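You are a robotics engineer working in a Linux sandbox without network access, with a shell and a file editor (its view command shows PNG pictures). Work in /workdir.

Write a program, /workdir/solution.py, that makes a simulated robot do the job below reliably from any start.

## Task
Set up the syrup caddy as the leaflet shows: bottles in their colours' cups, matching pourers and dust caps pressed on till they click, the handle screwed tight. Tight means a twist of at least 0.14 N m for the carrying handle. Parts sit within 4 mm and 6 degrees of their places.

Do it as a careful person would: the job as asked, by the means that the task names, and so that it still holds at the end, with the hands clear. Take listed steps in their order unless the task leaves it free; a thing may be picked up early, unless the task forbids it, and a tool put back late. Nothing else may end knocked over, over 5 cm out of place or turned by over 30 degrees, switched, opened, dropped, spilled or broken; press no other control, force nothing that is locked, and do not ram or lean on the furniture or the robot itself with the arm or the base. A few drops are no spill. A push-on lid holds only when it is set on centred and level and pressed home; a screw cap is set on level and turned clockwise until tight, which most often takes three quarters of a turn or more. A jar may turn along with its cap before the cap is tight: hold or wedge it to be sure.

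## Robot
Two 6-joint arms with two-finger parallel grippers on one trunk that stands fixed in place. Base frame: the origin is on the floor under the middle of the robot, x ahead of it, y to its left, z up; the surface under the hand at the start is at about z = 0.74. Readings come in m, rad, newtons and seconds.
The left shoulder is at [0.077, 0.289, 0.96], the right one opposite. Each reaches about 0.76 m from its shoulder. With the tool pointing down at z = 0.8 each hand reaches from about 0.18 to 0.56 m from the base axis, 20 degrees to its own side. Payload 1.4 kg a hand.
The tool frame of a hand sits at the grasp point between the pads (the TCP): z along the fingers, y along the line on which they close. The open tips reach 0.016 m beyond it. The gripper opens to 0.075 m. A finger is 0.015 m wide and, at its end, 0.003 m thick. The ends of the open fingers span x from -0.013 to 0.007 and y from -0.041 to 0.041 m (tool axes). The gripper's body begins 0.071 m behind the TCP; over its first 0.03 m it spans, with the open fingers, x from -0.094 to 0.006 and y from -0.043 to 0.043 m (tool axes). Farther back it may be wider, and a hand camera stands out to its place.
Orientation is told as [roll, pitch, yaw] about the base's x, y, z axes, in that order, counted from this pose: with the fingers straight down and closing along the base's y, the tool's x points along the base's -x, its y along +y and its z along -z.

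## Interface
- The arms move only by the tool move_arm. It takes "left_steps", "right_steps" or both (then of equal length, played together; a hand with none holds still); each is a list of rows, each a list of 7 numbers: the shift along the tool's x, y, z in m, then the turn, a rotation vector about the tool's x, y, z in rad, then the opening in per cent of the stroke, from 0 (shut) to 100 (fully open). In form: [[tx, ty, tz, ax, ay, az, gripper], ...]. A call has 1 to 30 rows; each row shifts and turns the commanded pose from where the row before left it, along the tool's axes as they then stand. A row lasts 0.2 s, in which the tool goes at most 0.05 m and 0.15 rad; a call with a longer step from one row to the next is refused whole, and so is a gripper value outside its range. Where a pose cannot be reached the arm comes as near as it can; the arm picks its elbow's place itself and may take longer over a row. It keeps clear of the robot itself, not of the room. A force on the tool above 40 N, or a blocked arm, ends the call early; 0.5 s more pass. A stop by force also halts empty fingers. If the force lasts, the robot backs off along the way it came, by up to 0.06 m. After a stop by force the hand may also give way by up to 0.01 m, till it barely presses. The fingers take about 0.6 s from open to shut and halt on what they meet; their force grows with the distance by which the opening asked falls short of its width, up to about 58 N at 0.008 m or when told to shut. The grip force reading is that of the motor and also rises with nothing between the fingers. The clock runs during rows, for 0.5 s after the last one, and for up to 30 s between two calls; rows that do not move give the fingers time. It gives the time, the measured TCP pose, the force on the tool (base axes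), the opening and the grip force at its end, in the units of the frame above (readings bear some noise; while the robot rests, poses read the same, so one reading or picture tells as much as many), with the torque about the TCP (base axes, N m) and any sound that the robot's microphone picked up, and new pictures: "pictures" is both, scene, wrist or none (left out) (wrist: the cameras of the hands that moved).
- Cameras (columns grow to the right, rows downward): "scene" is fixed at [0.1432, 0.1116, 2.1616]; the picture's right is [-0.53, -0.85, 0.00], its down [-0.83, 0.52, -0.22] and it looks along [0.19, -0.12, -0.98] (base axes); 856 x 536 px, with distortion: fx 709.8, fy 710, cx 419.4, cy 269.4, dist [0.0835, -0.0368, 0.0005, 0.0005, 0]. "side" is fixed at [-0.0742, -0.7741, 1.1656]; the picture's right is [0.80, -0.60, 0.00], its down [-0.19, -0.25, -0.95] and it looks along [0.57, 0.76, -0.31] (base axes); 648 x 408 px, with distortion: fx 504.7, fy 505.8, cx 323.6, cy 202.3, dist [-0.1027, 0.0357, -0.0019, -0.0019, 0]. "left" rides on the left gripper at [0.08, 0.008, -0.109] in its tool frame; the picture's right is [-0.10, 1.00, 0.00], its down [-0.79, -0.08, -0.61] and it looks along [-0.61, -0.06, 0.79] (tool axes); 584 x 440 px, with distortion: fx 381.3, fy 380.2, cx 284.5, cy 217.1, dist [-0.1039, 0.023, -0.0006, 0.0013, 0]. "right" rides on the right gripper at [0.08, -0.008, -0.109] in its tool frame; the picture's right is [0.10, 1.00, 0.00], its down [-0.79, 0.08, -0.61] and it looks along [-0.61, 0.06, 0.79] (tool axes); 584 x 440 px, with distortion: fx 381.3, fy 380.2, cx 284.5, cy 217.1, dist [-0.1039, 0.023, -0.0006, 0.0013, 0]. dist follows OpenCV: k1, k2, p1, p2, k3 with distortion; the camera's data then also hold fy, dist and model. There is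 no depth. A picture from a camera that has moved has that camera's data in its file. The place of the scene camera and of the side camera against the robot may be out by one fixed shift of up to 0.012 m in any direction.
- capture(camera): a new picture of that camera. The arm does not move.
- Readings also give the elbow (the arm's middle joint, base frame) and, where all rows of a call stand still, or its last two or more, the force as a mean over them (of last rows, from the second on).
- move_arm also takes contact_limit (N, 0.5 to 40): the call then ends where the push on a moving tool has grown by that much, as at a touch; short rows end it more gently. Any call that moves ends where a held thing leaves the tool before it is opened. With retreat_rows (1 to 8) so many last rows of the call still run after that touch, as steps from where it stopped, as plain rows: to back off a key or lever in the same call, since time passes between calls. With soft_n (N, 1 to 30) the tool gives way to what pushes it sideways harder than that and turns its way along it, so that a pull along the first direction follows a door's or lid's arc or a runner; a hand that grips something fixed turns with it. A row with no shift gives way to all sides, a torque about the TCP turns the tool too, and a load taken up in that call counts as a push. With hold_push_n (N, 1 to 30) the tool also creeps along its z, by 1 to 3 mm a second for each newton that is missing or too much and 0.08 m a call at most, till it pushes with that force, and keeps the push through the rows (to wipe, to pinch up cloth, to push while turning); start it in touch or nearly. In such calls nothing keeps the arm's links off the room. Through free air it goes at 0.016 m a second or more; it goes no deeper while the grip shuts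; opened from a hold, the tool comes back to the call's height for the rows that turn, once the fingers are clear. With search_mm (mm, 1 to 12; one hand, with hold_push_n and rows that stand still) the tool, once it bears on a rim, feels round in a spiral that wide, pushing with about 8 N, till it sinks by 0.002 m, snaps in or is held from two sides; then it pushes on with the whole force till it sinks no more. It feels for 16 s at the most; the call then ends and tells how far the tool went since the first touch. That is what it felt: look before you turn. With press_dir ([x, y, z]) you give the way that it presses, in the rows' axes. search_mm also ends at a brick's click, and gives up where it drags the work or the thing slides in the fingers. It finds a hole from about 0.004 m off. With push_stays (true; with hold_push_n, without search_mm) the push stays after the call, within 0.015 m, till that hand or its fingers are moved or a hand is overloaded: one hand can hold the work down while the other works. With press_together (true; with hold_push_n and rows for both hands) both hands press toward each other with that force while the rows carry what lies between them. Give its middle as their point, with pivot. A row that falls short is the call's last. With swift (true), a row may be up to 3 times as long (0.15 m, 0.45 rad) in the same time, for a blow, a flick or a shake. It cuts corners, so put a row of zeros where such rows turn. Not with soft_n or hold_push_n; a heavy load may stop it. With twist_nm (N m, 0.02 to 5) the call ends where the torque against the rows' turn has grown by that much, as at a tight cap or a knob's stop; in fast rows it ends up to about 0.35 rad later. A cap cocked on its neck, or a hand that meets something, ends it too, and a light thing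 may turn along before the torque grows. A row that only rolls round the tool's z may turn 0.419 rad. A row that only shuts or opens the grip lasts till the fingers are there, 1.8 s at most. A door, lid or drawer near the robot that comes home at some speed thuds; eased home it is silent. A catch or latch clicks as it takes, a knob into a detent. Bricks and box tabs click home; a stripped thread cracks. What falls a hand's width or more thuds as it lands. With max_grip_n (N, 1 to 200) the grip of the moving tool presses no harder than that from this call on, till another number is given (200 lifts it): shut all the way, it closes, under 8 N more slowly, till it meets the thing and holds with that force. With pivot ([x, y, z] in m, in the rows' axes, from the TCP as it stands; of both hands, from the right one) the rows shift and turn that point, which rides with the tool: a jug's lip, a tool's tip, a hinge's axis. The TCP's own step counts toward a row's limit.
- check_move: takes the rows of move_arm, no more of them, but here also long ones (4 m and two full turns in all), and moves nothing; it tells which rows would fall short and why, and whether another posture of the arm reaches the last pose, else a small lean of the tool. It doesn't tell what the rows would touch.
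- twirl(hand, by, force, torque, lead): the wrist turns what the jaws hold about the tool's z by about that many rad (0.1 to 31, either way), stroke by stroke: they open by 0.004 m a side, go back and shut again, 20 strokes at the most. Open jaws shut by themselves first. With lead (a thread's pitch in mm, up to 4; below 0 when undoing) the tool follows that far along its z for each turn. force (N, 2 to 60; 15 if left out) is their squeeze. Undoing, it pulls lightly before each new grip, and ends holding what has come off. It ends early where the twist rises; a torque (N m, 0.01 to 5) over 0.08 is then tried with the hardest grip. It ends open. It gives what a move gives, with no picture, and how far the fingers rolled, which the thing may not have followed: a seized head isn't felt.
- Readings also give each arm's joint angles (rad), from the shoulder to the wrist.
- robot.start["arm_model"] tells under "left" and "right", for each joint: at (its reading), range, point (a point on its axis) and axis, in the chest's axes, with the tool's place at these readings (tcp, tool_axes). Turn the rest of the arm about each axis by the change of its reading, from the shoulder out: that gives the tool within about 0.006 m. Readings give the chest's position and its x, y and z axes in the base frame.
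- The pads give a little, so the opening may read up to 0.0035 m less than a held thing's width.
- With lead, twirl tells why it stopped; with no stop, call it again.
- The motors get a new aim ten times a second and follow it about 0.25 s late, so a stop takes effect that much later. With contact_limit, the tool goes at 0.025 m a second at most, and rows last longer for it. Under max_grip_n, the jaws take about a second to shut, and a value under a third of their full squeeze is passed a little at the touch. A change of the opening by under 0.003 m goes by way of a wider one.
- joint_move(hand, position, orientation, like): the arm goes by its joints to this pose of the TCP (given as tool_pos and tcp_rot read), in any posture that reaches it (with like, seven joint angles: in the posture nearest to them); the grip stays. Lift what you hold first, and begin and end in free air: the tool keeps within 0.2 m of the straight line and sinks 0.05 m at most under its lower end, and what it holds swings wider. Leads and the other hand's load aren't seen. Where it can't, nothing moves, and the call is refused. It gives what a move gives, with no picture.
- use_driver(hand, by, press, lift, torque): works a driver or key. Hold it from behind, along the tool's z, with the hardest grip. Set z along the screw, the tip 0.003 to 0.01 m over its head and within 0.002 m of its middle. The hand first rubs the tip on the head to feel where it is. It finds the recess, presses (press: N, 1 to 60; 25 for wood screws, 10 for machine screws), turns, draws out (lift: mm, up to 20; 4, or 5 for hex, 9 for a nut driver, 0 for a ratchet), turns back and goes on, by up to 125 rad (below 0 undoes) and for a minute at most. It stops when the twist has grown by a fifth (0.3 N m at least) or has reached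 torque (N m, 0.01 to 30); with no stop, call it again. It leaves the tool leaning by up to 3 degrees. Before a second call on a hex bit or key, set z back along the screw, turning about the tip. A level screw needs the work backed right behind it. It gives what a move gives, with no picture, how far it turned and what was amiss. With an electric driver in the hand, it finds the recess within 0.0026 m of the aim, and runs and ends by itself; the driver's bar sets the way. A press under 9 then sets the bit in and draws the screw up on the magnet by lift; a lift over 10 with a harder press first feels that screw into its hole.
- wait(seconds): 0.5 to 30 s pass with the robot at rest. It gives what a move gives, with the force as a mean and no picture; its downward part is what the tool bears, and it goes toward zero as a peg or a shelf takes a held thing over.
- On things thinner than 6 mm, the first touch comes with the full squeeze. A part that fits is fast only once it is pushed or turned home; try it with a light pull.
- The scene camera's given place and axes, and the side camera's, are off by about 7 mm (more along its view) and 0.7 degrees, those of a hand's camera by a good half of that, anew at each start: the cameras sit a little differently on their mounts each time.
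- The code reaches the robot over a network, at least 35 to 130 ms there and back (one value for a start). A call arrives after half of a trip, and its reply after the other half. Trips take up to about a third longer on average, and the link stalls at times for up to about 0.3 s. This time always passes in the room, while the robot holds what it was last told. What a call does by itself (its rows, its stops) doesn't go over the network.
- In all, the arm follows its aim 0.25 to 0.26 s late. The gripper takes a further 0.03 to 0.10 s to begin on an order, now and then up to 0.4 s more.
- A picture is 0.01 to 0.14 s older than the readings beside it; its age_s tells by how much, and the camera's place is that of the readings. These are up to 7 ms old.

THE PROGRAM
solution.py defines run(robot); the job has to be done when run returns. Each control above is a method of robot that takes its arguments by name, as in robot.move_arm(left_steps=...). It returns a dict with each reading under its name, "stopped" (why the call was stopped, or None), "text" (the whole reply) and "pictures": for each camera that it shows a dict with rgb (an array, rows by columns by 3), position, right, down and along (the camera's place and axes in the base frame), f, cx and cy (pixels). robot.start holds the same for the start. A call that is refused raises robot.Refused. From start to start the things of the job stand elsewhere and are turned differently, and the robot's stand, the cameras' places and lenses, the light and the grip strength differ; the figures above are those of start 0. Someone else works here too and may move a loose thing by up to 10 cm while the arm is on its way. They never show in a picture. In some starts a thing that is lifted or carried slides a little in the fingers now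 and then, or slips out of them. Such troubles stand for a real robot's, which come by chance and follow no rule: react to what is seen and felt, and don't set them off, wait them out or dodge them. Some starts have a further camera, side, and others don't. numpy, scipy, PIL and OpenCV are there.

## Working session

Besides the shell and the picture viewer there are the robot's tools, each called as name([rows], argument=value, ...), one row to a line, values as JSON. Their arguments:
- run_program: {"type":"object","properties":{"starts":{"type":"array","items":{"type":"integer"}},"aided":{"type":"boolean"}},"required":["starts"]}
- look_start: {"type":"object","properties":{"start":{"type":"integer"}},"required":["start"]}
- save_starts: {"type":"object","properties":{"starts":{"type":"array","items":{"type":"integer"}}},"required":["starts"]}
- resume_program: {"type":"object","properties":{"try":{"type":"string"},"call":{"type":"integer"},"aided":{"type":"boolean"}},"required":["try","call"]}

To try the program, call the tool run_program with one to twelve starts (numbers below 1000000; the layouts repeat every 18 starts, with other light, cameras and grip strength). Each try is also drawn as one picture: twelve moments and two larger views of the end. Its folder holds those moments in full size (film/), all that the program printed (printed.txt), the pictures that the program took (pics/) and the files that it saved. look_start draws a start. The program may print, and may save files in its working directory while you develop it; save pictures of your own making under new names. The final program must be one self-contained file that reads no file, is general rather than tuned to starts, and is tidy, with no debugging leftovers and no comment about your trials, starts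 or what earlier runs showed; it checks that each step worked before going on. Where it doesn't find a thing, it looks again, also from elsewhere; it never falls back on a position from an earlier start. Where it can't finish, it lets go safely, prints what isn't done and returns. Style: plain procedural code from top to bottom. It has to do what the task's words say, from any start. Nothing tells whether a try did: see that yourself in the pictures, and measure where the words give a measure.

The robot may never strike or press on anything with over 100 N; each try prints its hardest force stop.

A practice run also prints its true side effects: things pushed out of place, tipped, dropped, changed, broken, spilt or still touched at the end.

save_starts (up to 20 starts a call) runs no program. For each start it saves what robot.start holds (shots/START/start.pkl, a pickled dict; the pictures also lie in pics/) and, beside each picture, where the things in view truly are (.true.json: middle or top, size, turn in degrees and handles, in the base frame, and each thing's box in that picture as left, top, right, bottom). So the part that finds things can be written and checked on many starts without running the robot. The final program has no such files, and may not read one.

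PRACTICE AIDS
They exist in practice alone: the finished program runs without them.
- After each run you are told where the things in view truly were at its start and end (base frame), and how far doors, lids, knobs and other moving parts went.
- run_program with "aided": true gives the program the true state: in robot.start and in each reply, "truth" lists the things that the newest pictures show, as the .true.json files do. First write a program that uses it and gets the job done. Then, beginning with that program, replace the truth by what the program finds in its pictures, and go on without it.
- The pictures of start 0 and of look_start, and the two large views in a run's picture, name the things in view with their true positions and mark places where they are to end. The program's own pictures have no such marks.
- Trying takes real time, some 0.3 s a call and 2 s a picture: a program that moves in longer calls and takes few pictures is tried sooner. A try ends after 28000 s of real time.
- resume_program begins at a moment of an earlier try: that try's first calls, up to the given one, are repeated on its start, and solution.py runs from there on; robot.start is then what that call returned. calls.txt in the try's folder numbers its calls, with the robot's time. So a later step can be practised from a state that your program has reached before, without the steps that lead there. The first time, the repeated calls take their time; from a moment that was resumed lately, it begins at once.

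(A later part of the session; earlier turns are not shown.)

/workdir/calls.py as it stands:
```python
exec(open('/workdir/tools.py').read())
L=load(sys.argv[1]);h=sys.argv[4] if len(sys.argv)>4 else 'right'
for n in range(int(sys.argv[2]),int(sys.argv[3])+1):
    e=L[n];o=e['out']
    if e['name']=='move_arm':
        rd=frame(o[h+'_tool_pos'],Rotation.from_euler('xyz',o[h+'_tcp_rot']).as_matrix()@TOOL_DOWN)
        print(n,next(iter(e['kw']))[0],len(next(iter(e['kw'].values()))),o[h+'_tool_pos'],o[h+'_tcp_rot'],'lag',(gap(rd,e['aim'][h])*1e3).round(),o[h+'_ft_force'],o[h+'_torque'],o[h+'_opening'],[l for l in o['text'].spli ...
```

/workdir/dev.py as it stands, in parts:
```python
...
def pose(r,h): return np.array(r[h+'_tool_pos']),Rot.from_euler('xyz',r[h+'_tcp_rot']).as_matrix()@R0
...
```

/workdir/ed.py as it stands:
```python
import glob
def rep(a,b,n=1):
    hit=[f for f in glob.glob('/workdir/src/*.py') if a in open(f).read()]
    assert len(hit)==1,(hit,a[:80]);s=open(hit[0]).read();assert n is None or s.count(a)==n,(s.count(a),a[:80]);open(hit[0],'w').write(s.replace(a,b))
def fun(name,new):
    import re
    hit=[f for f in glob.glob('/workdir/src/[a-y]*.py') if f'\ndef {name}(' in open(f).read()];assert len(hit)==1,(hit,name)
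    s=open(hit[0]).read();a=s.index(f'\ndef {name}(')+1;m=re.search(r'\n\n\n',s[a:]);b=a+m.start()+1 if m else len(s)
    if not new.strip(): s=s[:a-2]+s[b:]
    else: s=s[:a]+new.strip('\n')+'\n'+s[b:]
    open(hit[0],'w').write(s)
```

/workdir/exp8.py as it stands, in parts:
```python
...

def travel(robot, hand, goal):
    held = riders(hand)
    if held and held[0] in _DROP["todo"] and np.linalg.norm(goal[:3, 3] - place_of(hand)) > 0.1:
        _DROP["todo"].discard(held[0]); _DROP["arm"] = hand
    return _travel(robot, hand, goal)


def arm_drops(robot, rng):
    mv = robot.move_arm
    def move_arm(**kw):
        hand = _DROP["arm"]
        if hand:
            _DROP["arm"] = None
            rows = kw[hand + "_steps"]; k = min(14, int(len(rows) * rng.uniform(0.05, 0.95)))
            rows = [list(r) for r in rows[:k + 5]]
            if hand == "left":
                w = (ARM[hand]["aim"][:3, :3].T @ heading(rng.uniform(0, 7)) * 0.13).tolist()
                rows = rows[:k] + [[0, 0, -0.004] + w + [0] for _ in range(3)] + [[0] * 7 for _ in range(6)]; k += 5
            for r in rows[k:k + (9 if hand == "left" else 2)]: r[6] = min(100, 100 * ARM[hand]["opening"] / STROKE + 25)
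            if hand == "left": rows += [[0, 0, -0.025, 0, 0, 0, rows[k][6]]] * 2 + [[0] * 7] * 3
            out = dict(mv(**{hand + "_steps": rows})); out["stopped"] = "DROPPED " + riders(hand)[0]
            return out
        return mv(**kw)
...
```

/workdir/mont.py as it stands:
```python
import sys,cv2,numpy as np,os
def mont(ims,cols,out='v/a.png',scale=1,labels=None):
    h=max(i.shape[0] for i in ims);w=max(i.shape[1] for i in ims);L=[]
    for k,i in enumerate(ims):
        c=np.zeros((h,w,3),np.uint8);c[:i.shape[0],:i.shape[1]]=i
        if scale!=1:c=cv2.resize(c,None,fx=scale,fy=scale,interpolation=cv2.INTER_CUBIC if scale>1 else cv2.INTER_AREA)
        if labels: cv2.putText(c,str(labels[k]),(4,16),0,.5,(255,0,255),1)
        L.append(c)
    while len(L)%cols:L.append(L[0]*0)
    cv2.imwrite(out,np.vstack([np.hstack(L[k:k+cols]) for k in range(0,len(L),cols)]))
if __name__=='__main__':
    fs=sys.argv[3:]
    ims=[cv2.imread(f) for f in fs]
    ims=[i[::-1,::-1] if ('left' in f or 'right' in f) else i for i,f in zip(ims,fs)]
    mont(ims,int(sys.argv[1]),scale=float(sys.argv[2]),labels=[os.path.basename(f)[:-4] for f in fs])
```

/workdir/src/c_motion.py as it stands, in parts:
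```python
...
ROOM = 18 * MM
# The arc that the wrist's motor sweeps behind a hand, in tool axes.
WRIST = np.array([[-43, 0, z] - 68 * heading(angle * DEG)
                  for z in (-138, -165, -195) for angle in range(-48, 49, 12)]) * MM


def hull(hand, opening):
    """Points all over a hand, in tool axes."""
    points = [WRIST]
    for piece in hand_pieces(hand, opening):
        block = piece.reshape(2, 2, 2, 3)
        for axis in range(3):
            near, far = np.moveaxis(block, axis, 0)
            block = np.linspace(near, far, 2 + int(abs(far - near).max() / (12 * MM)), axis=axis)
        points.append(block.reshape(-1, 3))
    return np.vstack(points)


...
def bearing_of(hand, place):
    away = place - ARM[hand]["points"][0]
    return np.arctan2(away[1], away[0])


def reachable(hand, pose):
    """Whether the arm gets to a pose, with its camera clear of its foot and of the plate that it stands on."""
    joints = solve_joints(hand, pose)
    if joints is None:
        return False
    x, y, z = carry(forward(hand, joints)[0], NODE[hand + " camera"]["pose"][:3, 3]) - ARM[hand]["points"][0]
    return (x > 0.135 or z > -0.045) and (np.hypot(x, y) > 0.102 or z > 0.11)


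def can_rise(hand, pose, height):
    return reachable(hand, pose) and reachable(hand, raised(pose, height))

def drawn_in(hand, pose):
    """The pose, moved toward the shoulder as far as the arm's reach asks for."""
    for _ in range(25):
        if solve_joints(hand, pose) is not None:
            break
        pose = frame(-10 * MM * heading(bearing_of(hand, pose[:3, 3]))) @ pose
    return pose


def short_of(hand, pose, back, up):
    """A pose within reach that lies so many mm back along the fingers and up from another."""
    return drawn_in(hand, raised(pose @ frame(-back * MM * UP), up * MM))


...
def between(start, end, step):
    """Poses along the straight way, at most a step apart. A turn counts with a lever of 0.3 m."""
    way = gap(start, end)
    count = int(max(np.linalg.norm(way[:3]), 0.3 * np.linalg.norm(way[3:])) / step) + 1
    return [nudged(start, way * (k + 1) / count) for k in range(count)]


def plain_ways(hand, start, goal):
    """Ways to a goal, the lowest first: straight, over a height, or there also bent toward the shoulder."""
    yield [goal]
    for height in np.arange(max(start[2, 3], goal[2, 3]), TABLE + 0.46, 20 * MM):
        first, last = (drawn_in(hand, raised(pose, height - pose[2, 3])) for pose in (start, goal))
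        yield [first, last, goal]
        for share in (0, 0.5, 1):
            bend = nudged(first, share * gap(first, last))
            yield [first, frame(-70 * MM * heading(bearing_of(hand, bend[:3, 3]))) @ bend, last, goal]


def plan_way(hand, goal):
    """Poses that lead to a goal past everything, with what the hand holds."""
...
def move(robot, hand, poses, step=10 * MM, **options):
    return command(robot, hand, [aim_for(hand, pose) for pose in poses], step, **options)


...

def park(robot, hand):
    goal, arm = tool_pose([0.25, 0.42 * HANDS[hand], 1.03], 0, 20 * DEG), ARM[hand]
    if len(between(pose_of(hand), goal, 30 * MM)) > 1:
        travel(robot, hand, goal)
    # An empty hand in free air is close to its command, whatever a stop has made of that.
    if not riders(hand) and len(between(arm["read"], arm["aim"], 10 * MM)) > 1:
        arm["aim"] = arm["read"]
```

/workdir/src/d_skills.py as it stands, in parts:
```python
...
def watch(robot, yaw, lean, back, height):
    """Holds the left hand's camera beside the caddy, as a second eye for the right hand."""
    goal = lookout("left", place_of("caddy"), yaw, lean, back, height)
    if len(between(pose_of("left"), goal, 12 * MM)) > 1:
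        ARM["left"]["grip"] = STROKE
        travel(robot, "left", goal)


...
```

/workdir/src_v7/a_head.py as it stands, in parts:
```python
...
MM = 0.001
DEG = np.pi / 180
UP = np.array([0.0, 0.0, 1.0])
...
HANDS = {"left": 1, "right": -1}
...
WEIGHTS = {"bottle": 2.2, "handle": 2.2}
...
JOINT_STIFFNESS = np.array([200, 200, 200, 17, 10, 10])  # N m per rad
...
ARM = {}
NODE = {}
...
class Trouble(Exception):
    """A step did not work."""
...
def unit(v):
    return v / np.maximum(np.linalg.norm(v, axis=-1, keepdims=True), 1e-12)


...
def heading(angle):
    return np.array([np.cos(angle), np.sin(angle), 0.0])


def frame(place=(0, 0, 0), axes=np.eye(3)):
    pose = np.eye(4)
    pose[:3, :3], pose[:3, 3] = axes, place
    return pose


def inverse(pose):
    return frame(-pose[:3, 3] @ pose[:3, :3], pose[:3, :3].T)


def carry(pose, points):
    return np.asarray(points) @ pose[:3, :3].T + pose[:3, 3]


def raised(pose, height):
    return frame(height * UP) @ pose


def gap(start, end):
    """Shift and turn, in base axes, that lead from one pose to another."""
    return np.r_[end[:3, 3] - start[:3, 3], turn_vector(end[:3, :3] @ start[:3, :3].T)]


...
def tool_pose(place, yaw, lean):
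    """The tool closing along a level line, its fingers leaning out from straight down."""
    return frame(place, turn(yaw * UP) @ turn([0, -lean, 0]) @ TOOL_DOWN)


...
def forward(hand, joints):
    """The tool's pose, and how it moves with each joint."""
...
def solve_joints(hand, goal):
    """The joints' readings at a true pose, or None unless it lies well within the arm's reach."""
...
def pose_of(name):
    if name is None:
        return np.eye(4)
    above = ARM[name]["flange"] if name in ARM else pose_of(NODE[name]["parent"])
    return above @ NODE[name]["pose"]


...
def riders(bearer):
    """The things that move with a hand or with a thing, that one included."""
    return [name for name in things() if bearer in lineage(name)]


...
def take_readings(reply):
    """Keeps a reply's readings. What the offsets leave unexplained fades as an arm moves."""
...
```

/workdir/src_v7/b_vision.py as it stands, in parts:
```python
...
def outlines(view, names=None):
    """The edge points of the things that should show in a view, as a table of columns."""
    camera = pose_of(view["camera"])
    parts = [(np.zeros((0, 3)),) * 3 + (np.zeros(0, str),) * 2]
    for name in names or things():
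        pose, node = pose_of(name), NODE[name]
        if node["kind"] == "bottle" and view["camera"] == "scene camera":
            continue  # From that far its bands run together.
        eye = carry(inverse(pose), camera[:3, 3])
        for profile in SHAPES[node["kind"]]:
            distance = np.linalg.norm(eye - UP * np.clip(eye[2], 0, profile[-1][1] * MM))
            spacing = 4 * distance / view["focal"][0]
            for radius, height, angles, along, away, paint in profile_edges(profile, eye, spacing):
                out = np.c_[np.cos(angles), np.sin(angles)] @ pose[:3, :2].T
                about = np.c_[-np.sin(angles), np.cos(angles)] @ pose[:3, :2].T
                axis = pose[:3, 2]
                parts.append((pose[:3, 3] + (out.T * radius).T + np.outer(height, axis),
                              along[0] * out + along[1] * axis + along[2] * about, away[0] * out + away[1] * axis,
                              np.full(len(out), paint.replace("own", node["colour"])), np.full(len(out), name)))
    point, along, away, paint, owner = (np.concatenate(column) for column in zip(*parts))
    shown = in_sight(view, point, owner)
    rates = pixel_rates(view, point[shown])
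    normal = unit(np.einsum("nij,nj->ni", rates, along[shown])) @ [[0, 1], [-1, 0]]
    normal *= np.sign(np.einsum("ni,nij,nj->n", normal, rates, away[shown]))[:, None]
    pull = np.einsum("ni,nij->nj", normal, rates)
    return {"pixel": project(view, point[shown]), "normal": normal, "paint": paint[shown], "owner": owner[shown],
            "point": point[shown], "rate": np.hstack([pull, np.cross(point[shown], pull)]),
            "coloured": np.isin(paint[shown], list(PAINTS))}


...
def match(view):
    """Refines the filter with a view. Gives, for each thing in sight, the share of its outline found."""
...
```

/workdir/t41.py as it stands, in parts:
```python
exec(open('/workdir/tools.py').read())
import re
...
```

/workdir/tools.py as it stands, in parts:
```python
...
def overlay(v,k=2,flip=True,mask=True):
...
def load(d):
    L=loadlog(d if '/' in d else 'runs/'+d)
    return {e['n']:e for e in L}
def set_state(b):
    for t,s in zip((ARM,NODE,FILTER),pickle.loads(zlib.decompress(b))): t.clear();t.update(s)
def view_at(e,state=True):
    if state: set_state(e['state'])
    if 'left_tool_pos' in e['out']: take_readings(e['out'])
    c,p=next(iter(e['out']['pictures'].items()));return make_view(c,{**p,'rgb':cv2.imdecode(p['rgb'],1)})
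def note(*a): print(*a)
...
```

```bash
cd /workdir && awk '$1>=111 && $1<=160' runs/029_start16/notes.txt | grep -av "way\|CHECK\|^[0-9]* bottle" | cut -c1-170; echo ....; awk '$1>=280 && $1<=328' runs/029_start16/notes.txt | grep -av "CHECK\|lower\|^[0-9]* bottle" | cut -c1-170
```

```text
111    !! None ['heard: thud']
111 TROUBLE the left arm stopped: DROPPED green bottle
117 again caddy 0.83 [-1. -3. -0.  0.  0. -0.]
117 again rack 1.53 [ 2. -0. -0.  0.  0.  0.]
117    look scene 0.2s bCap9 gCap9 pCap9 rCap9 yCap9 bCup7 gCup8 pCup6 rCup8 yCup5 Han8 bPou3 gPou6 pPou2 rPou6 yPou8 Sle8
119 patches [[0.372, 0.129, 0.76]] fell [0.402 0.068 0.762]
122 resting green bottle 0 15 12 44 17 17 15 10 11 8 11 16 13 15 10 11 11 38 60 60 26 27 20 11 9 13 13 9 7 9 42 12 19 23 20 18 12 17 13 9 14 8 10 18 12 12 21 26 15 22 19 
122    look left  0.3s gBot6 pBot6 rBot5 Cad8 bCap9 gCap9 pCap9 yCap9 bCup8 gCup7 pCup9 rCup8 yCup3 bPou7 gPou7 pPou8 rPou7 yPou5 Sle9
122    TRUTH green bottle true [363 134 762] tilt 90 est-true [-6.6 -2.4  1.2] est tilt 89.7
125    look left  0.3s bBot5 gBot5 pBot5 rBot5 yBot7 Cad9 bCup8 gCup8 pCup9 rCup9 yCup7
125    TRUTH green bottle true [363 134 762] tilt 90 est-true [-6.4 -2.7  0.1] est tilt 90.0
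125 lean red bottle (20, -69, 13)
125 awkward green bottle (np.float64(2.8), 172, 44, array([ 5.,  2.,  0., -2.,  0.,  0.]))
125 lean blue bottle (20, -38, 16)
125 lean purple bottle (20, 0, 18)
125 awkward green bottle (np.float64(3.3), 177, 45, array([5., 3., 0., 3., 0., 0.]))
128    look left  0.3s bBot5 gBot3 pBot6 rBot7 yBot7 Cad9 bCup7 gCup6 pCup7 rCup6 yCup6
128    TRUTH green bottle true [363 134 762] tilt 90 est-true [-6.9 -2.4 -0.5] est tilt 90.3
128 jump green bottle 25 2.8
131    look left  0.3s bBot6 gBot2 pBot6 rBot8 yBot7 Cad6 bCup7 gCup6 pCup7 rCup6 yCup6
131    TRUTH green bottle true [363 134 762] tilt 90 est-true [-7.  -2.4 -0.5] est tilt 90.3
131 jump green bottle 10 1.4
134    look left  0.3s bBot6 gBot0 pBot7 rBot1 yBot7 bCup6 gCup7 pCup6 rCup8 yCup6
134    TRUTH green bottle true [363 135 761] tilt 90 est-true [-7.1 -3.3  0.5] est tilt 90.3
134    look left  0.2s bBot6 gBot0 pBot7 rBot0 yBot7 bCup6 gCup7 pCup7 rCup7 yCup6
134    TRUTH green bottle true [363 135 761] tilt 90 est-true [-7.2 -3.3  0.5] est tilt 90.3
134    look left  0.2s bBot6 gBot0 pBot7 rBot0 yBot7 bCup6 gCup7 pCup7 rCup6 yCup6
134    TRUTH green bottle true [363 135 761] tilt 90 est-true [-7.2 -3.6  0.5] est tilt 90.3
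134 TROUBLE the green bottle is not where it was
139 again caddy 0.83 [-0. -2.  0.  0.  0. -0.]
139 again rack 1.53 [ 2.  1. -0.  0.  0. 35.]
139    look scene 0.2s bCap9 gCap9 pCap8 rCap9 yCap9 bCup7 gCup8 pCup7 rCup8 yCup5 Han8 bPou3 gPou5 pPou2 rPou6 yPou7 Sle8
141 patches [[0.371, 0.132, 0.76]] fell [0.417 0.128 0.762]
144 resting green bottle 0 22 12 43 16 18 17 11 11 8 11 14 10 12 9 11 10 28 60 60 29 27 19 10 9 12 13 9 6 9 41 15 16 20 19 17 11 16 12 9 15 8 9 17 11 11 18 24 15 20 18 14
144    look left  0.3s bBot4 gBot6 pBot5 rBot5 yBot6 Cad7 bCap9 gCap9 pCap9 bCup8 gCup6 pCup9 rCup8 yCup7 gPou7 pPou7 Sle9
144    TRUTH green bottle true [363 135 761] tilt 90 est-true [-7.4 -1.3  0.4] est tilt 90.0
147    look left  0.2s bBot5 gBot5 rBot5 yBot7 Cad8 bCup8 gCup8 pCup9 rCup9 yCup7
147    TRUTH green bottle true [363 135 761] tilt 90 est-true [-7.2 -1.5 -0.1] est tilt 90.3
147 lean red bottle (20, -69, 13)
147 awkward green bottle (np.float64(3.1), 186, 44, array([3., 3., 0., 9., 0., 0.]))
147 lean blue bottle (20, -38, 16)
147 lean purple bottle (20, 0, 18)
147 awkward green bottle (np.float64(2.9), 179, 41, array([  4.,   6.,   0., -10.,   0.,   0.]))
150    look left  0.3s bBot6 gBot3 pBot6 rBot8 yBot7 Cad9 bCup6 gCup7 pCup7 rCup8 yCup8
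150    TRUTH green bottle true [363 135 761] tilt 90 est-true [-8.3 -1.4 -0. ] est tilt 90.2
150 jump green bottle 25 2.3
153    look left  0.3s bBot6 gBot2 pBot6 rBot8 yBot8 Cad8 bCup4 pCup7 yCup6
153    TRUTH green bottle true [363 135 761] tilt 90 est-true [-8.4 -1.3 -0. ] est tilt 90.2
153 jump green bottle 10 1.1
156    look left  0.2s bBot7 gBot0 pBot7 rBot8 yBot8 Cad1 bCup0 pCup6 yCup6
156    TRUTH green bottle true [363 135 761] tilt 90 est-true [-8.5 -1.3  0. ] est tilt 90.2
156    look left  0.2s bBot7 gBot0 pBot7 rBot8 yBot8 Cad1 bCup0 pCup6 yCup6
156    TRUTH green bottle true [363 135 761] tilt 90 est-true [-8.5 -1.3  0. ] est tilt 90.2
156    look left  0.2s bBot7 gBot0 pBot7 rBot8 yBot8 Cad1 bCup0 pCup6 yCup6
156    TRUTH green bottle true [363 135 761] tilt 90 est-true [-8.5 -1.3  0. ] est tilt 90.2
156 TROUBLE the green bottle is not where it was
....
292    look left  0.3s bBot6 rBot6 yBot6 Cad8 bCap8 bCup9 gCup7 pCup9 rCup8 yCup8 bPou7 pPou6 rPou7 yPou6
292    TRUTH red bottle true [351 -14 823] tilt 0 est-true [-8.9 -0.4  0.6] est tilt 0.4
292 RESULT red bottle [np.True_] [ 0.4 -0.8  0.6] 0.4
292 lean green bottle (20, -44, 13)
292 lean purple bottle (35, 0, 14)
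292 lean green bottle (20, -44, 13)
292 way left 0 [[0.335, -0.004, 0.899], [0.288, 0.048, 0.899], [0.345, 0.147, 0.899], [0.345, 0.147, 0.849]]
295    look left  0.3s bBot6 gBot5 rBot6 yBot7 Cad7 bCup9 pCup8 rCup8 yCup7
295    TRUTH green bottle true [363 135 761] tilt 90 est-true [-8.5 -0.5  0.1] est tilt 90.0
295 jump green bottle 25 1.8
298    look left  0.3s bBot7 gBot6 rBot8 yBot7 Cad8 bCup8 pCup8 rCup9 yCup7
298    TRUTH green bottle true [363 135 761] tilt 90 est-true [-8.5 -0.5  0.1] est tilt 90.0
298 jump green bottle 10 1.0
301    look left  0.2s bBot8 gBot4 rBot7 yBot7 Cad8 bCup8 pCup7 rCup9 yCup7
301    TRUTH green bottle true [364 137 761] tilt 90 est-true [-9.3 -2.1  0.1] est tilt 90.0
301 jump green bottle 10 0.7
304    !! stopped in row 5 (left hand): the held thing left the tool; the commanded pose is now the measured one ['stopped in row 5 (left hand): the held thing left the t
304 TROUBLE the left arm stopped: stopped in row 5 (left hand): the held thing left the tool; the commanded pose is now the measured one
305 way left 0 [[0.364, 0.139, 0.9]]
306 way left 0 [[0.25, 0.42, 1.03]]
309 again caddy 0.75 [ 1. -3.  0. -0.  0. -0.]
309 again rack 1.56 [ 2.  0. -0.  0.  0. -0.]
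309    look scene 0.2s bCap9 gCap9 pCap9 rCap9 yCap9 bCup5 gCup8 pCup7 rCup8 yCup5 Han9 bPou3 gPou5 pPou3 rPou6 yPou9 Sle8
309 lean green bottle (20, -38, 13)
309 lean purple bottle (35, -1, 14)
309 lean green bottle (20, -38, 13)
309 way left 0 [[0.343, 0.146, 0.849]]
312    look left  0.3s bBot6 gBot4 rBot7 yBot7 Cad7 bCup9 pCup9 rCup8 yCup7
312    TRUTH green bottle true [365 139 761] tilt 90 est-true [-9.  -1.5  0.1] est tilt 89.9
312 jump green bottle 25 4.1
315    look left  0.3s bBot7 gBot5 rBot7 yBot8 Cad8 bCup8 pCup8 rCup9 yCup7
315    TRUTH green bottle true [365 139 761] tilt 90 est-true [-9.6 -1.7  0. ] est tilt 89.9
315 jump green bottle 10 1.2
318    look left  0.2s bBot8 gBot5 rBot8 yBot9 Cad7 bCup9 pCup8 rCup9 yCup9
318    TRUTH green bottle true [365 139 761] tilt 90 est-true [-9.8 -1.8 -0.1] est tilt 89.8
318 jump green bottle 10 0.5
319 settled 1 [  0.1  -0.7   0.2  -4.4  -1.8 -10.8] [-0.4  0.5  0.7]
320 gripped green bottle 0.046 [  3.5  11.5   0.2  53.4 -21.3  38.2]
324    slide 4.5 0000010000000000000000000000
324    look left  0.3s bBot9 gBot0 rBot7 bCup8 pCup8 rCup8
324    TRUTH green bottle true [369 150 788] tilt 75 est-true [-10.8  -3.9   1.6] est tilt 89.0
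324    in hand [-1.6 -1.5 11.5] 68.8
324 TROUBLE the green bottle has shifted in the fingers
328    slide 3.0 0111100000000000000000000000
328    look left  0.3s bBot6 gBot0 rBot7 gCup5 pCup8 rCup8
328    TRUTH green bottle true [368 148 818] tilt 75 est-true [-4.6 -4.3  2.9] est tilt 88.9
328    in hand [-7.4  1.  12.7] 68.7
328 TROUBLE there is no room to set the green bottle down
```

```bash
cd /workdir && cat > t42.py <<'EOF'
exec(open('/workdir/tools.py').read())
ims=[]
for spec in sys.argv[1:]:
    run,ns=spec.split(':');L=load(run)
    for n in map(int,ns.split(',')):
        while not L[n]['out'].get('pictures'): n-=1
        v=view_at(L[n]);s=match(v);im=overlay(v,1);im=cv2.resize(im,(584,440));cv2.putText(im,f'{run} {n}',(5,15),0,.5,(0,0,255));ims.append(im)
while len(ims)%3: ims.append(ims[0]*0)
cv2.imwrite('v/a.png',np.vstack([np.hstack(ims[i:i+3]) for i in range(0,len(ims),3)]))
EOF
python3 t42.py 029_start16:128,131,134 029_start5:279,813,1007; awk '$1>=270 && $1<=298' runs/029_start5/notes.txt | grep -av "way\|CHECK\|lower\|again" | cut -c1-170; echo ...;  awk '$1>=790 && $1<=847' runs/029_start5/notes.txt | grep -av "way\|CHECK\|lower\|again\|look" | cut -c1-170
```

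```text
276    look left  0.3s bBot5 gBot7 yBot7 Cad8 bCap9 gCap9 pCap9 rCap9 yCap9 bCup8 gCup9 yCup9 bPou7 gPou7 pPou7 rPou7 Sle8
276    TRUTH blue bottle true [458  41 823] tilt 0 est-true [-1.2 11.4  0.4] est tilt 0.1
276 RESULT blue bottle [np.True_] [ 0.9 -1.3  0.4] 0.1
276 lean red bottle (20, -9, 18)
276 lean purple bottle (20, 7, 18)
276 lean red bottle (20, -9, 18)
279    look left  0.2s bBot7 pBot6 rBot0 yBot7 Cad5 bCup9 pCup8 rCup8 yCup7
279    TRUTH red bottle true [296 268 762] tilt 90 est-true [28.  -9.9 39. ] est tilt 0.0
279    look left  0.2s bBot7 pBot6 rBot0 yBot7 Cad5 bCup9 pCup8 rCup8 yCup7
279    TRUTH red bottle true [296 268 762] tilt 90 est-true [27.9 -9.8 39. ] est tilt 0.0
279    look left  0.2s bBot7 pBot6 rBot0 yBot7 Cad5 bCup9 pCup8 rCup8 yCup7
279    TRUTH red bottle true [296 268 762] tilt 90 est-true [27.8 -9.8 39. ] est tilt 0.0
279 TROUBLE the red bottle is not where it was
283 bottle red 0.9 [0.302 0.223]
283 bottle purple 1.04 [0.548 0.358]
283    look scene 0.2s bCap7 gCap7 pCap9 rCap9 yCap6 bCup2 gCup7 pCup8 rCup8 yCup5 Han9 bPou1 gPou6 pPou3 rPou5 yPou5 Sle7
283 lean red bottle (20, -18, 18)
283 lean purple bottle (20, 7, 18)
283 lean red bottle (20, -18, 18)
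286    look left  0.3s bBot5 gBot7 pBot6 rBot0 yBot6 Cad8 bCap6 bCup9 gCup9 pCup8 rCup8 yCup6 bPou7 pPou7
286    TRUTH red bottle true [296 268 762] tilt 90 est-true [  6. -45.  39.] est tilt 0.0
286    look left  0.3s bBot5 gBot7 pBot6 rBot0 yBot6 Cad8 bCap6 bCup9 gCup9 pCup8 rCup8 yCup6 bPou8 pPou7
286    TRUTH red bottle true [296 268 762] tilt 90 est-true [  6. -45.  39.] est tilt 0.0
286    look left  0.3s bBot5 gBot7 pBot6 rBot0 yBot6 Cad8 bCap6 bCup9 gCup9 pCup8 rCup8 yCup5 bPou7 pPou7
286    TRUTH red bottle true [296 268 762] tilt 90 est-true [  6. -45.  39.] est tilt 0.0
286 TROUBLE the red bottle is not where it was
290 bottle purple 1.04 [0.548 0.358]
290    look scene 0.2s bCap6 gCap7 pCap9 rCap9 yCap6 bCup2 gCup7 pCup8 rCup8 yCup5 Han9 bPou1 gPou7 pPou4 rPou5 yPou5 Sle7
292 patches [[0.295, 0.265, 0.76]] fell [0.302 0.223 0.74 ]
295 resting red bottle 9 17 10 12 13 13 11 15 12 19 63 64 64 60 9 13 15 16 15 10 14 16 29 39 40 12 13 8 10 13 10 12 9 12 10 13 5 11 21 10 25 25 26 18 14 19 10 12 14 9 10 
295    look left  0.2s gBot7 rBot6 yBot6 Cad9 gCup9 pCup8 rCup8 yCup6 bPou6 rPou5 yPou6
295    TRUTH red bottle true [296 268 762] tilt 90 est-true [-7.3  9.2  0.3] est tilt 90.2
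298    look left  0.2s pBot7 rBot7 Cad9 bCup9 pCup8
298    TRUTH red bottle true [296 268 762] tilt 90 est-true [-7.2  8.9 -0.2] est tilt 90.2
298 awkward red bottle (np.float64(3.9), 180, 12, array([-1.,  1.,  0., -4.,  0.,  0.]))
298 lean purple bottle (20, 7, 18)
...
813    TRUTH green pourer true [ 415 -140  752] tilt 93 est-true [ 106.6 -223.6   25.3] est tilt 0.2
813    TRUTH green pourer true [ 415 -140  752] tilt 93 est-true [ 106.6 -223.6   25.3] est tilt 0.2
813    TRUTH green pourer true [ 415 -140  752] tilt 93 est-true [ 106.6 -223.6   25.3] est tilt 0.2
813 TROUBLE the green pourer is not where it was
820 lean green pourer (20, -8, 10)
823    TRUTH green pourer true [ 415 -140  752] tilt 93 est-true [ 106.  -223.6   25.3] est tilt 0.2
823    TRUTH green pourer true [ 415 -140  752] tilt 93 est-true [ 106.  -223.5   25.3] est tilt 0.2
823    TRUTH green pourer true [ 415 -140  752] tilt 93 est-true [ 106.  -223.5   25.3] est tilt 0.2
823 TROUBLE the green pourer is not where it was
830 lean green pourer (20, -8, 10)
833    TRUTH green pourer true [ 415 -140  752] tilt 93 est-true [ 106.  -222.5   25.3] est tilt 0.2
833    TRUTH green pourer true [ 415 -140  752] tilt 93 est-true [ 106.1 -222.5   25.3] est tilt 0.2
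833    TRUTH green pourer true [ 415 -140  752] tilt 93 est-true [ 106.1 -222.5   25.3] est tilt 0.2
833 TROUBLE the green pourer is not where it was
841 patches [[0.415, -0.12, 0.76]] fell [ 0.519 -0.363  0.742]
844 resting green pourer 0 0 12 9 14 8 16 16 21 29 37 39 34 21 22 12 11 7 11 11 17 28 46 68 39 19 20 10 14 26 17 14 13 15 14 30 14 16 28 11 19 24 12 25 17 22 16 9 10 10 1
844    TRUTH green pourer true [ 415 -140  752] tilt 93 est-true [ 6.4 12.3  0.7] est tilt 95.9
847    TRUTH green pourer true [ 415 -140  752] tilt 93 est-true [ 6.7 12.6  0.3] est tilt 95.3
847 awkward green pourer (np.float64(3.8), 181, 21, array([ 1.,  1.,  0., -1.,  0.,  0.]))
```

View /workdir/v/a.png

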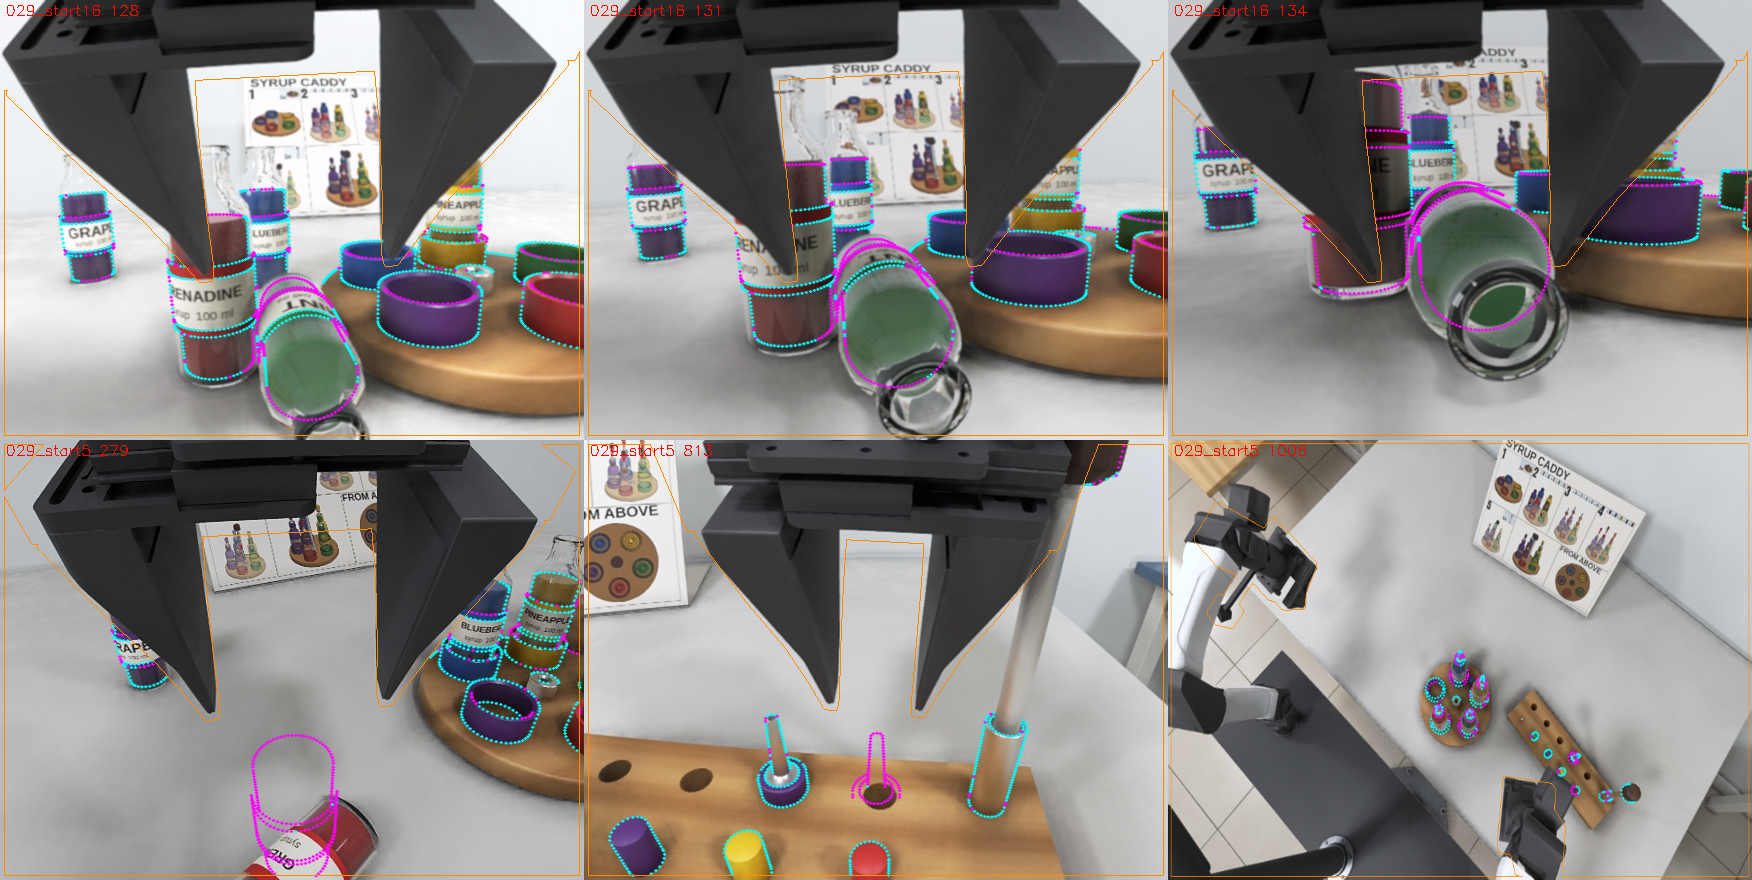

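```bash
cd /workdir && awk '$1>=782 && $1<=810' runs/029_start5/notes.txt | grep -av "way\|CHECK\|lower\|again" | cut -c1-170; echo ...; awk '$1>=322 && $1<=334' runs/029_start1/notes.txt | grep -av "CHECK\|lower\|again\|look" | cut -c1-470; awk '$1>=687 && $1<=693' runs/029_start1/notes.txt | grep -av "CHECK\|lower\|again\|look" | cut -c1-470; awk '$1>=125 && $1<=142' runs/029_start1/notes.txt | grep -av "CHECK\|lower\|again\|look" | cut -c1-170; python3 calls.py 029_start1 134 142 left; python3 - <<'EOF'
exec(open('/workdir/tools.py').read())
L=load('029_start1')
for n in (333,693): print([l for l in L[n]['out']['text'].split('\n') if 'reach' in l or 'right_joint' in l or 'right_t' in l], L[n]['aim']['right'].round(3).tolist())
EOF
```

```text
782 TROUBLE the right arm stopped: DROPPED green pourer
787    look right 0.2s pCap9 rCap9 yCap9 gPou0 pPou9 Sle8
...
326 patches [[0.312, -0.093, 0.76]] fell [0.459 0.008 0.762]
326 way right 0 [[0.301, -0.102, 0.82]]
329 resting blue pourer 0 0 14 34 25 19 16 16 19 22 14 12 18 35 47 63 32 18 17 14 16 15 9 12 11 22 35 13 29 30 11 14 29 11 14 21 15 22 16 19 10 11 18 17 31 18 33 32 25 23 12 9 16 12 14 10 9 19 12 11 16 28 11
329    TRUTH blue pourer true [315 -90 752] tilt 93 est-true [-13.4  -1.9   0.2] est tilt 94.1
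329 way right 0 [[0.283, -0.098, 0.84]]
332    TRUTH blue pourer true [315 -90 752] tilt 93 est-true [-13.3  -1.8   0.1] est tilt 93.8
332 way right 0 [[0.262, -0.087, 0.831]]
333    !! None ["right hand out of reach, approached as far as the arm can: row 16 (row 16: the arm would meet the robot's body; short by 0.001 m and 0.052 rad)"]
333 TROUBLE the right arm stopped: out of reach
334 way right 0 [[0.265, -0.093, 0.9]]
687 gripped green pourer 0.0228 [-0.3 -0.5 -0.5 -0.4  2.2 -5.5]
687 lay out [ 0.33  -0.26   0.763] 0
688 way right 0 [[0.33, -0.26, 0.793]]
693    !! None ["right hand out of reach, approached as far as the arm can: row 17 (row 17: the arm would meet the robot's body; short by 0.01 m and 0.0 rad)"]
693 TROUBLE the right arm stopped: out of reach
133    TRUTH green bottle true [415 -54 823] tilt 0 est-true [-12.  -1.   2.] est tilt 0.1
133 RESULT green bottle [np.True_] [ 0.2 -0.3  2. ] 0.1
133 lean red bottle (20, 5, 18)
133 lean blue bottle (30, -7, 16)
133 lean purple bottle (35, 8, 14)
133 lean blue bottle (30, -7, 16)
133 way left 0 [[0.52, 0.242, 0.882]]
136    TRUTH blue bottle true [562 254 801] tilt 0 est-true [-10.3  -1.6  -0. ] est tilt 0.0
136 jump blue bottle 25 15.8
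139    TRUTH blue bottle true [562 254 801] tilt 0 est-true [-9.7 -1.1 -0. ] est tilt 0.0
139 jump blue bottle 10 1.6
142    TRUTH blue bottle true [562 254 801] tilt 0 est-true [-9.6 -1.1 -0. ] est tilt 0.0
142 jump blue bottle 10 0.8
142 TROUBLE something holds the left hand off
134 l 10 [0.5031, 0.2555, 0.8945] [0.014, -0.489, -0.059] lag [ 27. -16.  -4. -48. -84.  -7.] [-1.5, 0.3, -0.4] [0.03, 0.04, -0.01] 0.0641 []
137 l 13 [0.52, 0.2686, 0.8598] [0.016, -0.489, -0.056] lag [ 29. -16.  -4. -47. -84.  -9.] [-2.3, 0.0, 0.7] [0.02, 0.01, -0.02] 0.0641 []
140 l 11 [0.5283, 0.27, 0.8228] [0.016, -0.494, -0.056] lag [ 32. -18.  -3. -47. -79. -10.] [-0.9, 0.1, 0.9] [0.03, 0.05, 0.04] 0.0641 []
['right_tool_pos: [0.2691, -0.0806, 0.8374]', 'right_tcp_rot: [-0.362, 0.344, 2.068]', 'right_torque: [0.06, 0.01, 0.01]', 'right_joint angles: [1.182, 0.316, 0.0, 2.225, 0.517, 2.058, -0.972]', "right hand out of reach, approached as far as the arm can: row 16 (row 16: the arm would meet the robot's body; short by 0.001 m and 0.052 rad)"] [[0.815, -0.138, 0.563, 0.265], [-0.15, -0.988, -0.026, -0.075], [0.56, -0.063, -0.826, 0.835], [0.0, 0.0, 0.0, 1.0]]
['right_tool_pos: [0.2172, -0.2793, 0.8091]', 'right_tcp_rot: [-0.016, -0.25, 2.101]', 'right_torque: [0.02, -0.02, 0.0]', 'right_joint angles: [0.134, -0.188, 0.0, 2.71, 0.703, 1.335, -1.976]', "right hand out of reach, approached as far as the arm can: row 17 (row 17: the arm would meet the robot's body; short by 0.01 m and 0.0 rad)"] [[0.487, -0.867, -0.106, 0.102], [-0.838, -0.498, 0.22, -0.296], [-0.244, -0.019, -0.97, 0.835], [0.0, 0.0, 0.0, 1.0]]
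```

```bash
cd /workdir && python3 calls.py 029_start1 99 134 left | cut -c1-150 | awk 'NR<9 || NR%3==0';  awk '$1>=100 && $1<=116' runs/029_start1/notes.txt | grep -av "CHECK\|lower\|again" | cut -c1-150
```

```text
100 l 28 [0.5155, 0.0934, 0.9706] [0.12, -0.355, -0.18] lag [-104. -159.  -90. -193. -100. -180.] [-1.9, 1.0, -3.9] [-0.11, -0.19, -0.03] 0.0431 []
102 l 10 [0.4829, 0.1089, 1.0026] [0.131, -0.316, -0.183] lag [  6.  -3.   1. -21. -46.   0.] [0.4, 0.1, -2.9] [-0.07, -0.07, -0.03] 0.0431 []
105 l 17 [0.2444, 0.4294, 1.0661] [0.073, -0.318, 0.052] lag [ 14.  -5. -31. -50. -83.  -8.] [-0.5, 0.1, -2.8] [-0.01, -0.01, 0.01] 0.0431 []
108 l 23 [0.3846, -0.0513, 0.8804] [-0.04, -0.403, -0.297] lag [ 27. -14.   0. -46. -86.   2.] [-0.5, 1.2, -1.8] [0.02, -0.01, 0.01] 0.0431 []
111 l 8 [0.4063, -0.0624, 0.8618] [-0.052, -0.473, -0.29] lag [ 29. -16.   4. -53. -92.  -1.] [-0.5, 0.6, -2.1] [-0.01, 0.04, 0.0] 0.0431 []
114 l 2 [0.4085, -0.0632, 0.8612] [-0.052, -0.476, -0.29] lag [ 29. -16.   6. -56. -94.  -0.] [-0.1, -0.2, -1.3] [0.02, 0.02, -0.02] 0.0431 []
115 l 2 [0.41, -0.0641, 0.8632] [-0.057, -0.48, -0.285] lag [ 29. -16.   6. -54. -93.  -2.] [0.7, 0.3, -2.6] [-0.01, 0.01, 0.0] 0.0431 []
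116 l 2 [0.4096, -0.063, 0.8612] [-0.056, -0.478, -0.285] lag [ 29. -17.   5. -55. -94.  -3.] [0.2, -0.3, -2.4] [0.03, -0.01, 0.02] 0.0431 []
117 l 2 [0.4095, -0.0629, 0.8588] [-0.056, -0.478, -0.285] lag [ 29. -18.   5. -56. -95.  -5.] [1.1, -1.4, -1.7] [-0.03, 0.0, -0.01] 0.0431 []
120 l 2 [0.4092, -0.064, 0.8514] [-0.056, -0.48, -0.286] lag [ 29. -18.   5. -55. -92.  -6.] [-0.4, 1.3, -1.5] [-0.01, -0.05, 0.01] 0.0431 []
123 l 2 [0.4088, -0.0638, 0.8437] [-0.056, -0.482, -0.286] lag [ 30. -18.   5. -54. -87.  -8.] [-1.3, 0.7, -1.7] [0.04, -0.02, 0.03] 0.0431 []
126 l 2 [0.409, -0.0634, 0.84] [-0.054, -0.475, -0.291] lag [ 31. -18.   5. -57. -95.  -1.] [1.0, -1.1, -2.2] [0.0, 0.02, 0.03] 0.0431 []
129 l 4 [0.4109, -0.0647, 0.8406] [-0.056, -0.483, -0.288] lag [  32.  -19.    7.  -65. -103.    0.] [-0.1, -0.6, -2.9] [-0.02, 0.01, 0.02] 0.0431 []
134 l 10 [0.5031, 0.2555, 0.8945] [0.014, -0.489, -0.059] lag [ 27. -16.  -4. -48. -84.  -7.] [-1.5, 0.3, -0.4] [0.03, 0.04, -0.01] 0.0641 []
100    !! None ['left hand out of reach, approached as far as the arm can: row 17 (row 17: joint 4 at its end (1 is at the shoulder); short by 0.003 m
100 TROUBLE the left arm stopped: DROPPED green bottle
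104    slide 0.0 0152000000000000000000011000
104    look left  0.2s bBot3 gBot5 pBot4 yBot4 Cad9 bCup9 gCup6 yCup9
104    TRUTH green bottle true [484 117 989] tilt 13 est-true [-9.1 -2.  -0.1] est tilt 13.2
104    in hand [ 2.9 -0.  10.8] -24.9
104 way left 0 [[0.25, 0.42, 1.03]]
107 bottle red 1.2 [0.476 0.337]
107 bottle blue 1.18 [0.548 0.238]
107 bottle purple 1.12 [0.668 0.385]
107    look scene 0.2s Cad7 bCap9 gCap9 pCap9 rCap9 yCap9 bCup7 gCup8 pCup9 rCup9 yCup7 Han8 bPou5 gPou7 pPou4 rPou6 yPou5 Sle9
107 way left 0 [[0.401, -0.054, 0.869]]
110    slide 0.0 0282000000000000000001332000
110    look left  0.3s gBot7 yBot7 Cad9 bCap9 gCap9 pCap9 rCap9 yCap9 bCup8 gCup5 pCup8 rCup9 yCup7 bPou8 gPou8 pPou7 rPou7 Sle8
110    TRUTH green bottle true [389 -41 865] tilt 5 est-true [-10.7  -0.7   0.9] est tilt 4.6
110    in hand [ 3.2 -0.  10.1] -24.8
113    slide 0.0 0282000000000000000000234000
113    look left  0.3s gBot8 yBot8 Cad9 bCap9 gCap9 pCap8 yCap9 bCup8 gCup9 pCup9 yCup7 bPou7 gPou6 pPou6 rPou8
113    TRUTH green bottle true [411 -52 845] tilt 1 est-true [-11.3  -1.3   1.4] est tilt 0.4
113    in hand [ 3.4 -0.   9.7] -24.6
115 settled 2 [-0.5  0.2  0.3  0.9  0.4 -1.8] [ 0.7  0.3 -2.6]
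```

```bash
cd /workdir && python3 - <<'EOF'
from ed import *
fun('aim_for','''def aim_at(hand, joints):
    """The pose to command for some readings of the joints, allowing for the hand's load."""
    weight = sum(WEIGHTS.get(NODE[name]["kind"], 0) for name in riders(hand))
    return forward(hand, joints + weight * forward(hand, joints)[1][2] / JOINT_STIFFNESS)[0]


def aim_for(hand, pose):
    """The pose to command for a true one."""
    joints = solve_joints(hand, pose)
    if joints is None:
        raise Trouble(f"out of the {hand} arm's reach")
    return aim_at(hand, joints)
''')
fun('travel','''def travel(robot, hand, goal):
    move(robot, hand, plan_way(hand, goal), 25 * MM if riders(hand) else 40 * MM)
    # In free air a hand is close to its command, whatever an earlier stop has made of that.
    aim = aim_at(hand, ARM[hand]["joints"])
    if not is_near(aim, ARM[hand]["aim"], 12 * MM):
        note("RESYNC", hand, (gap(aim, ARM[hand]["aim"]) * 1e3).round())  # dbg
        ARM[hand]["aim"] = aim
''')
fun('park','''def park(robot, hand):
    goal = tool_pose([0.25, 0.42 * HANDS[hand], 1.03], 0, 20 * DEG)
    if not is_near(pose_of(hand), goal, 30 * MM):
        travel(robot, hand, goal)
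''')
rep('''def plain_ways(hand''','''def is_near(pose, other, leeway):
    return len(between(pose, other, leeway)) == 1


def plain_ways(hand''')
rep('''if len(between(pose_of("left"), goal, 12 * MM)) > 1:''','''if not is_near(pose_of("left"), goal, 12 * MM):''')
fun('reachable','''def reachable(hand, pose):
    """Whether the arm gets to a pose, with its wrist clear of the trunk and its camera clear of the arm's foot."""
    joints = solve_joints(hand, pose)
    if joints is None:
        return False
    wrist, camera = carry(forward(hand, joints)[0], [WRIST, NODE[hand + " camera"]["pose"][:3, 3]])
    x, y, z = camera - ARM[hand]["points"][0]
    return ((wrist[0] > 0.185 or abs(wrist[1]) > 0.17) and (x > 0.135 or z > -0.045)
            and (np.hypot(x, y) > 0.102 or z > 0.11))
''')
rep('''# The arc that the wrist's motor sweeps behind a hand, in tool axes.
WRIST = np.array([[-43, 0, z] - 68 * heading(angle * DEG)
                  for z in (-138, -165, -195) for angle in range(-48, 49, 12)]) * MM
''','''# The wrist's place in tool axes, and the arc that its motor sweeps behind the hand.
WRIST = np.array([-43, 0, -138]) * MM
MOTOR = [WRIST - (68 * heading(angle * DEG) + back * UP) * MM for back in (0, 28, 56) for angle in range(-48, 49, 12)]
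''')
rep("points = [WRIST]","points = [MOTOR]")
fun('drawn_in','''def drawn_in(hand, pose, most=0.25):
    """The pose, moved toward the shoulder as far as the arm's reach asks for."""
    for way in np.arange(0, most, 10 * MM):
        nearer = frame(-way * heading(bearing_of(hand, pose[:3, 3]))) @ pose
        if solve_joints(hand, nearer) is not None:
            return nearer
    return pose
''')
fun('short_of','''def short_of(hand, pose, back, up):
    """A pose that lies so many mm back along the fingers and up from another, drawn in a little if need be."""
    return drawn_in(hand, raised(pose @ frame(-back * MM * UP), up * MM), (up + 15) * MM)
''')
rep('''        if node["kind"] == "bottle" and view["camera"] == "scene camera":
            continue  # From that far its bands run together.
        eye = carry(inverse(pose), camera[:3, 3])
''','''        eye = carry(inverse(pose), camera[:3, 3])
        if node["kind"] == "bottle" and (view["camera"] == "scene camera" or abs(unit(eye - 50 * MM * UP)[2]) > 0.94):
            continue  # From afar or end on, its bands run together.
''')
s=open('exp8.py').read()
s=s.replace("""            if hand == "left": rows += [[0, 0, -0.025""","""            if hand == "right": rows += [[0] * 7] * 4
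            if hand == "left": rows += [[0, 0, -0.025""")
open('exp8.py','w').write(s)
EOF
cat > t43.py <<'EOF'
# nominal checks: lag after travels, wrist position, on old logs
exec(open('/workdir/tools.py').read())
for run in sys.argv[1:]:
    L=load(run);mn={'left':9,'right':9};lag=[];st=None
    tr={int(l.split()[0]) for l in open(f'runs/{run}/notes.txt',errors='ignore') if ' way ' in l[:12]}
    for n,e in L.items():
        if e.get('state'): set_state(e['state']);st=1
        if st and e['name']=='move_arm':
            take_readings(e['out'])
            for h in HANDS:
                w=carry(ARM[h]['read'],WRIST)
                if abs(w[1])<.17: mn[h]=min(mn[h],w[0])
            h=next(iter(e['kw'])).split('_')[0]
            if n-1 in tr and len(e['kw'][h+'_steps'])<30:
                g=gap(aim_at(h,ARM[h]['joints']),e['aim'][h]);lag.append((round(max(np.linalg.norm(g[:3]),.3*np.linalg.norm(g[3:]))*1e3,1),n))
    print(run,{k:round(v,3) for k,v in mn.items()},len(lag),[(float(a),b) for a,b in sorted(lag)[-5:]])
EOF
python3 t43.py 018_start28 018_start32 018_start36 018_start40 018_start41 018_start42 018_start43 018_start44
```

```text
018_start28 {'left': np.float64(0.313), 'right': np.float64(0.327)} 43 [(4.6, 262), (4.6, 557), (4.8, 657), (4.9, 411), (5.8, 153)]
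018_start32 {'left': np.float64(0.278), 'right': np.float64(0.287)} 44 [(5.3, 483), (5.4, 673), (5.8, 720), (5.9, 778), (10.7, 1145)]
018_start36 {'left': np.float64(0.253), 'right': np.float64(0.28)} 41 [(4.2, 726), (4.6, 765), (5.0, 783), (5.6, 151), (6.6, 1126)]
018_start40 {'left': np.float64(0.251), 'right': np.float64(0.318)} 43 [(4.7, 781), (4.8, 504), (4.8, 763), (5.1, 41), (6.3, 1124)]
018_start41 {'left': np.float64(0.253), 'right': np.float64(0.334)} 42 [(4.8, 154), (4.9, 200), (5.8, 243), (6.3, 670), (8.8, 1158)]
018_start42 {'left': np.float64(0.227), 'right': np.float64(0.317)} 43 [(6.0, 720), (6.4, 246), (7.3, 1157), (8.2, 1180), (8.9, 1160)]
018_start43 {'left': np.float64(0.241), 'right': np.float64(0.3)} 42 [(5.7, 686), (5.8, 813), (6.0, 794), (6.1, 581), (6.2, 1168)]
018_start44 {'left': np.float64(0.292), 'right': np.float64(0.318)} 44 [(4.9, 25), (5.1, 194), (5.4, 238), (5.7, 523), (6.1, 223)]
```

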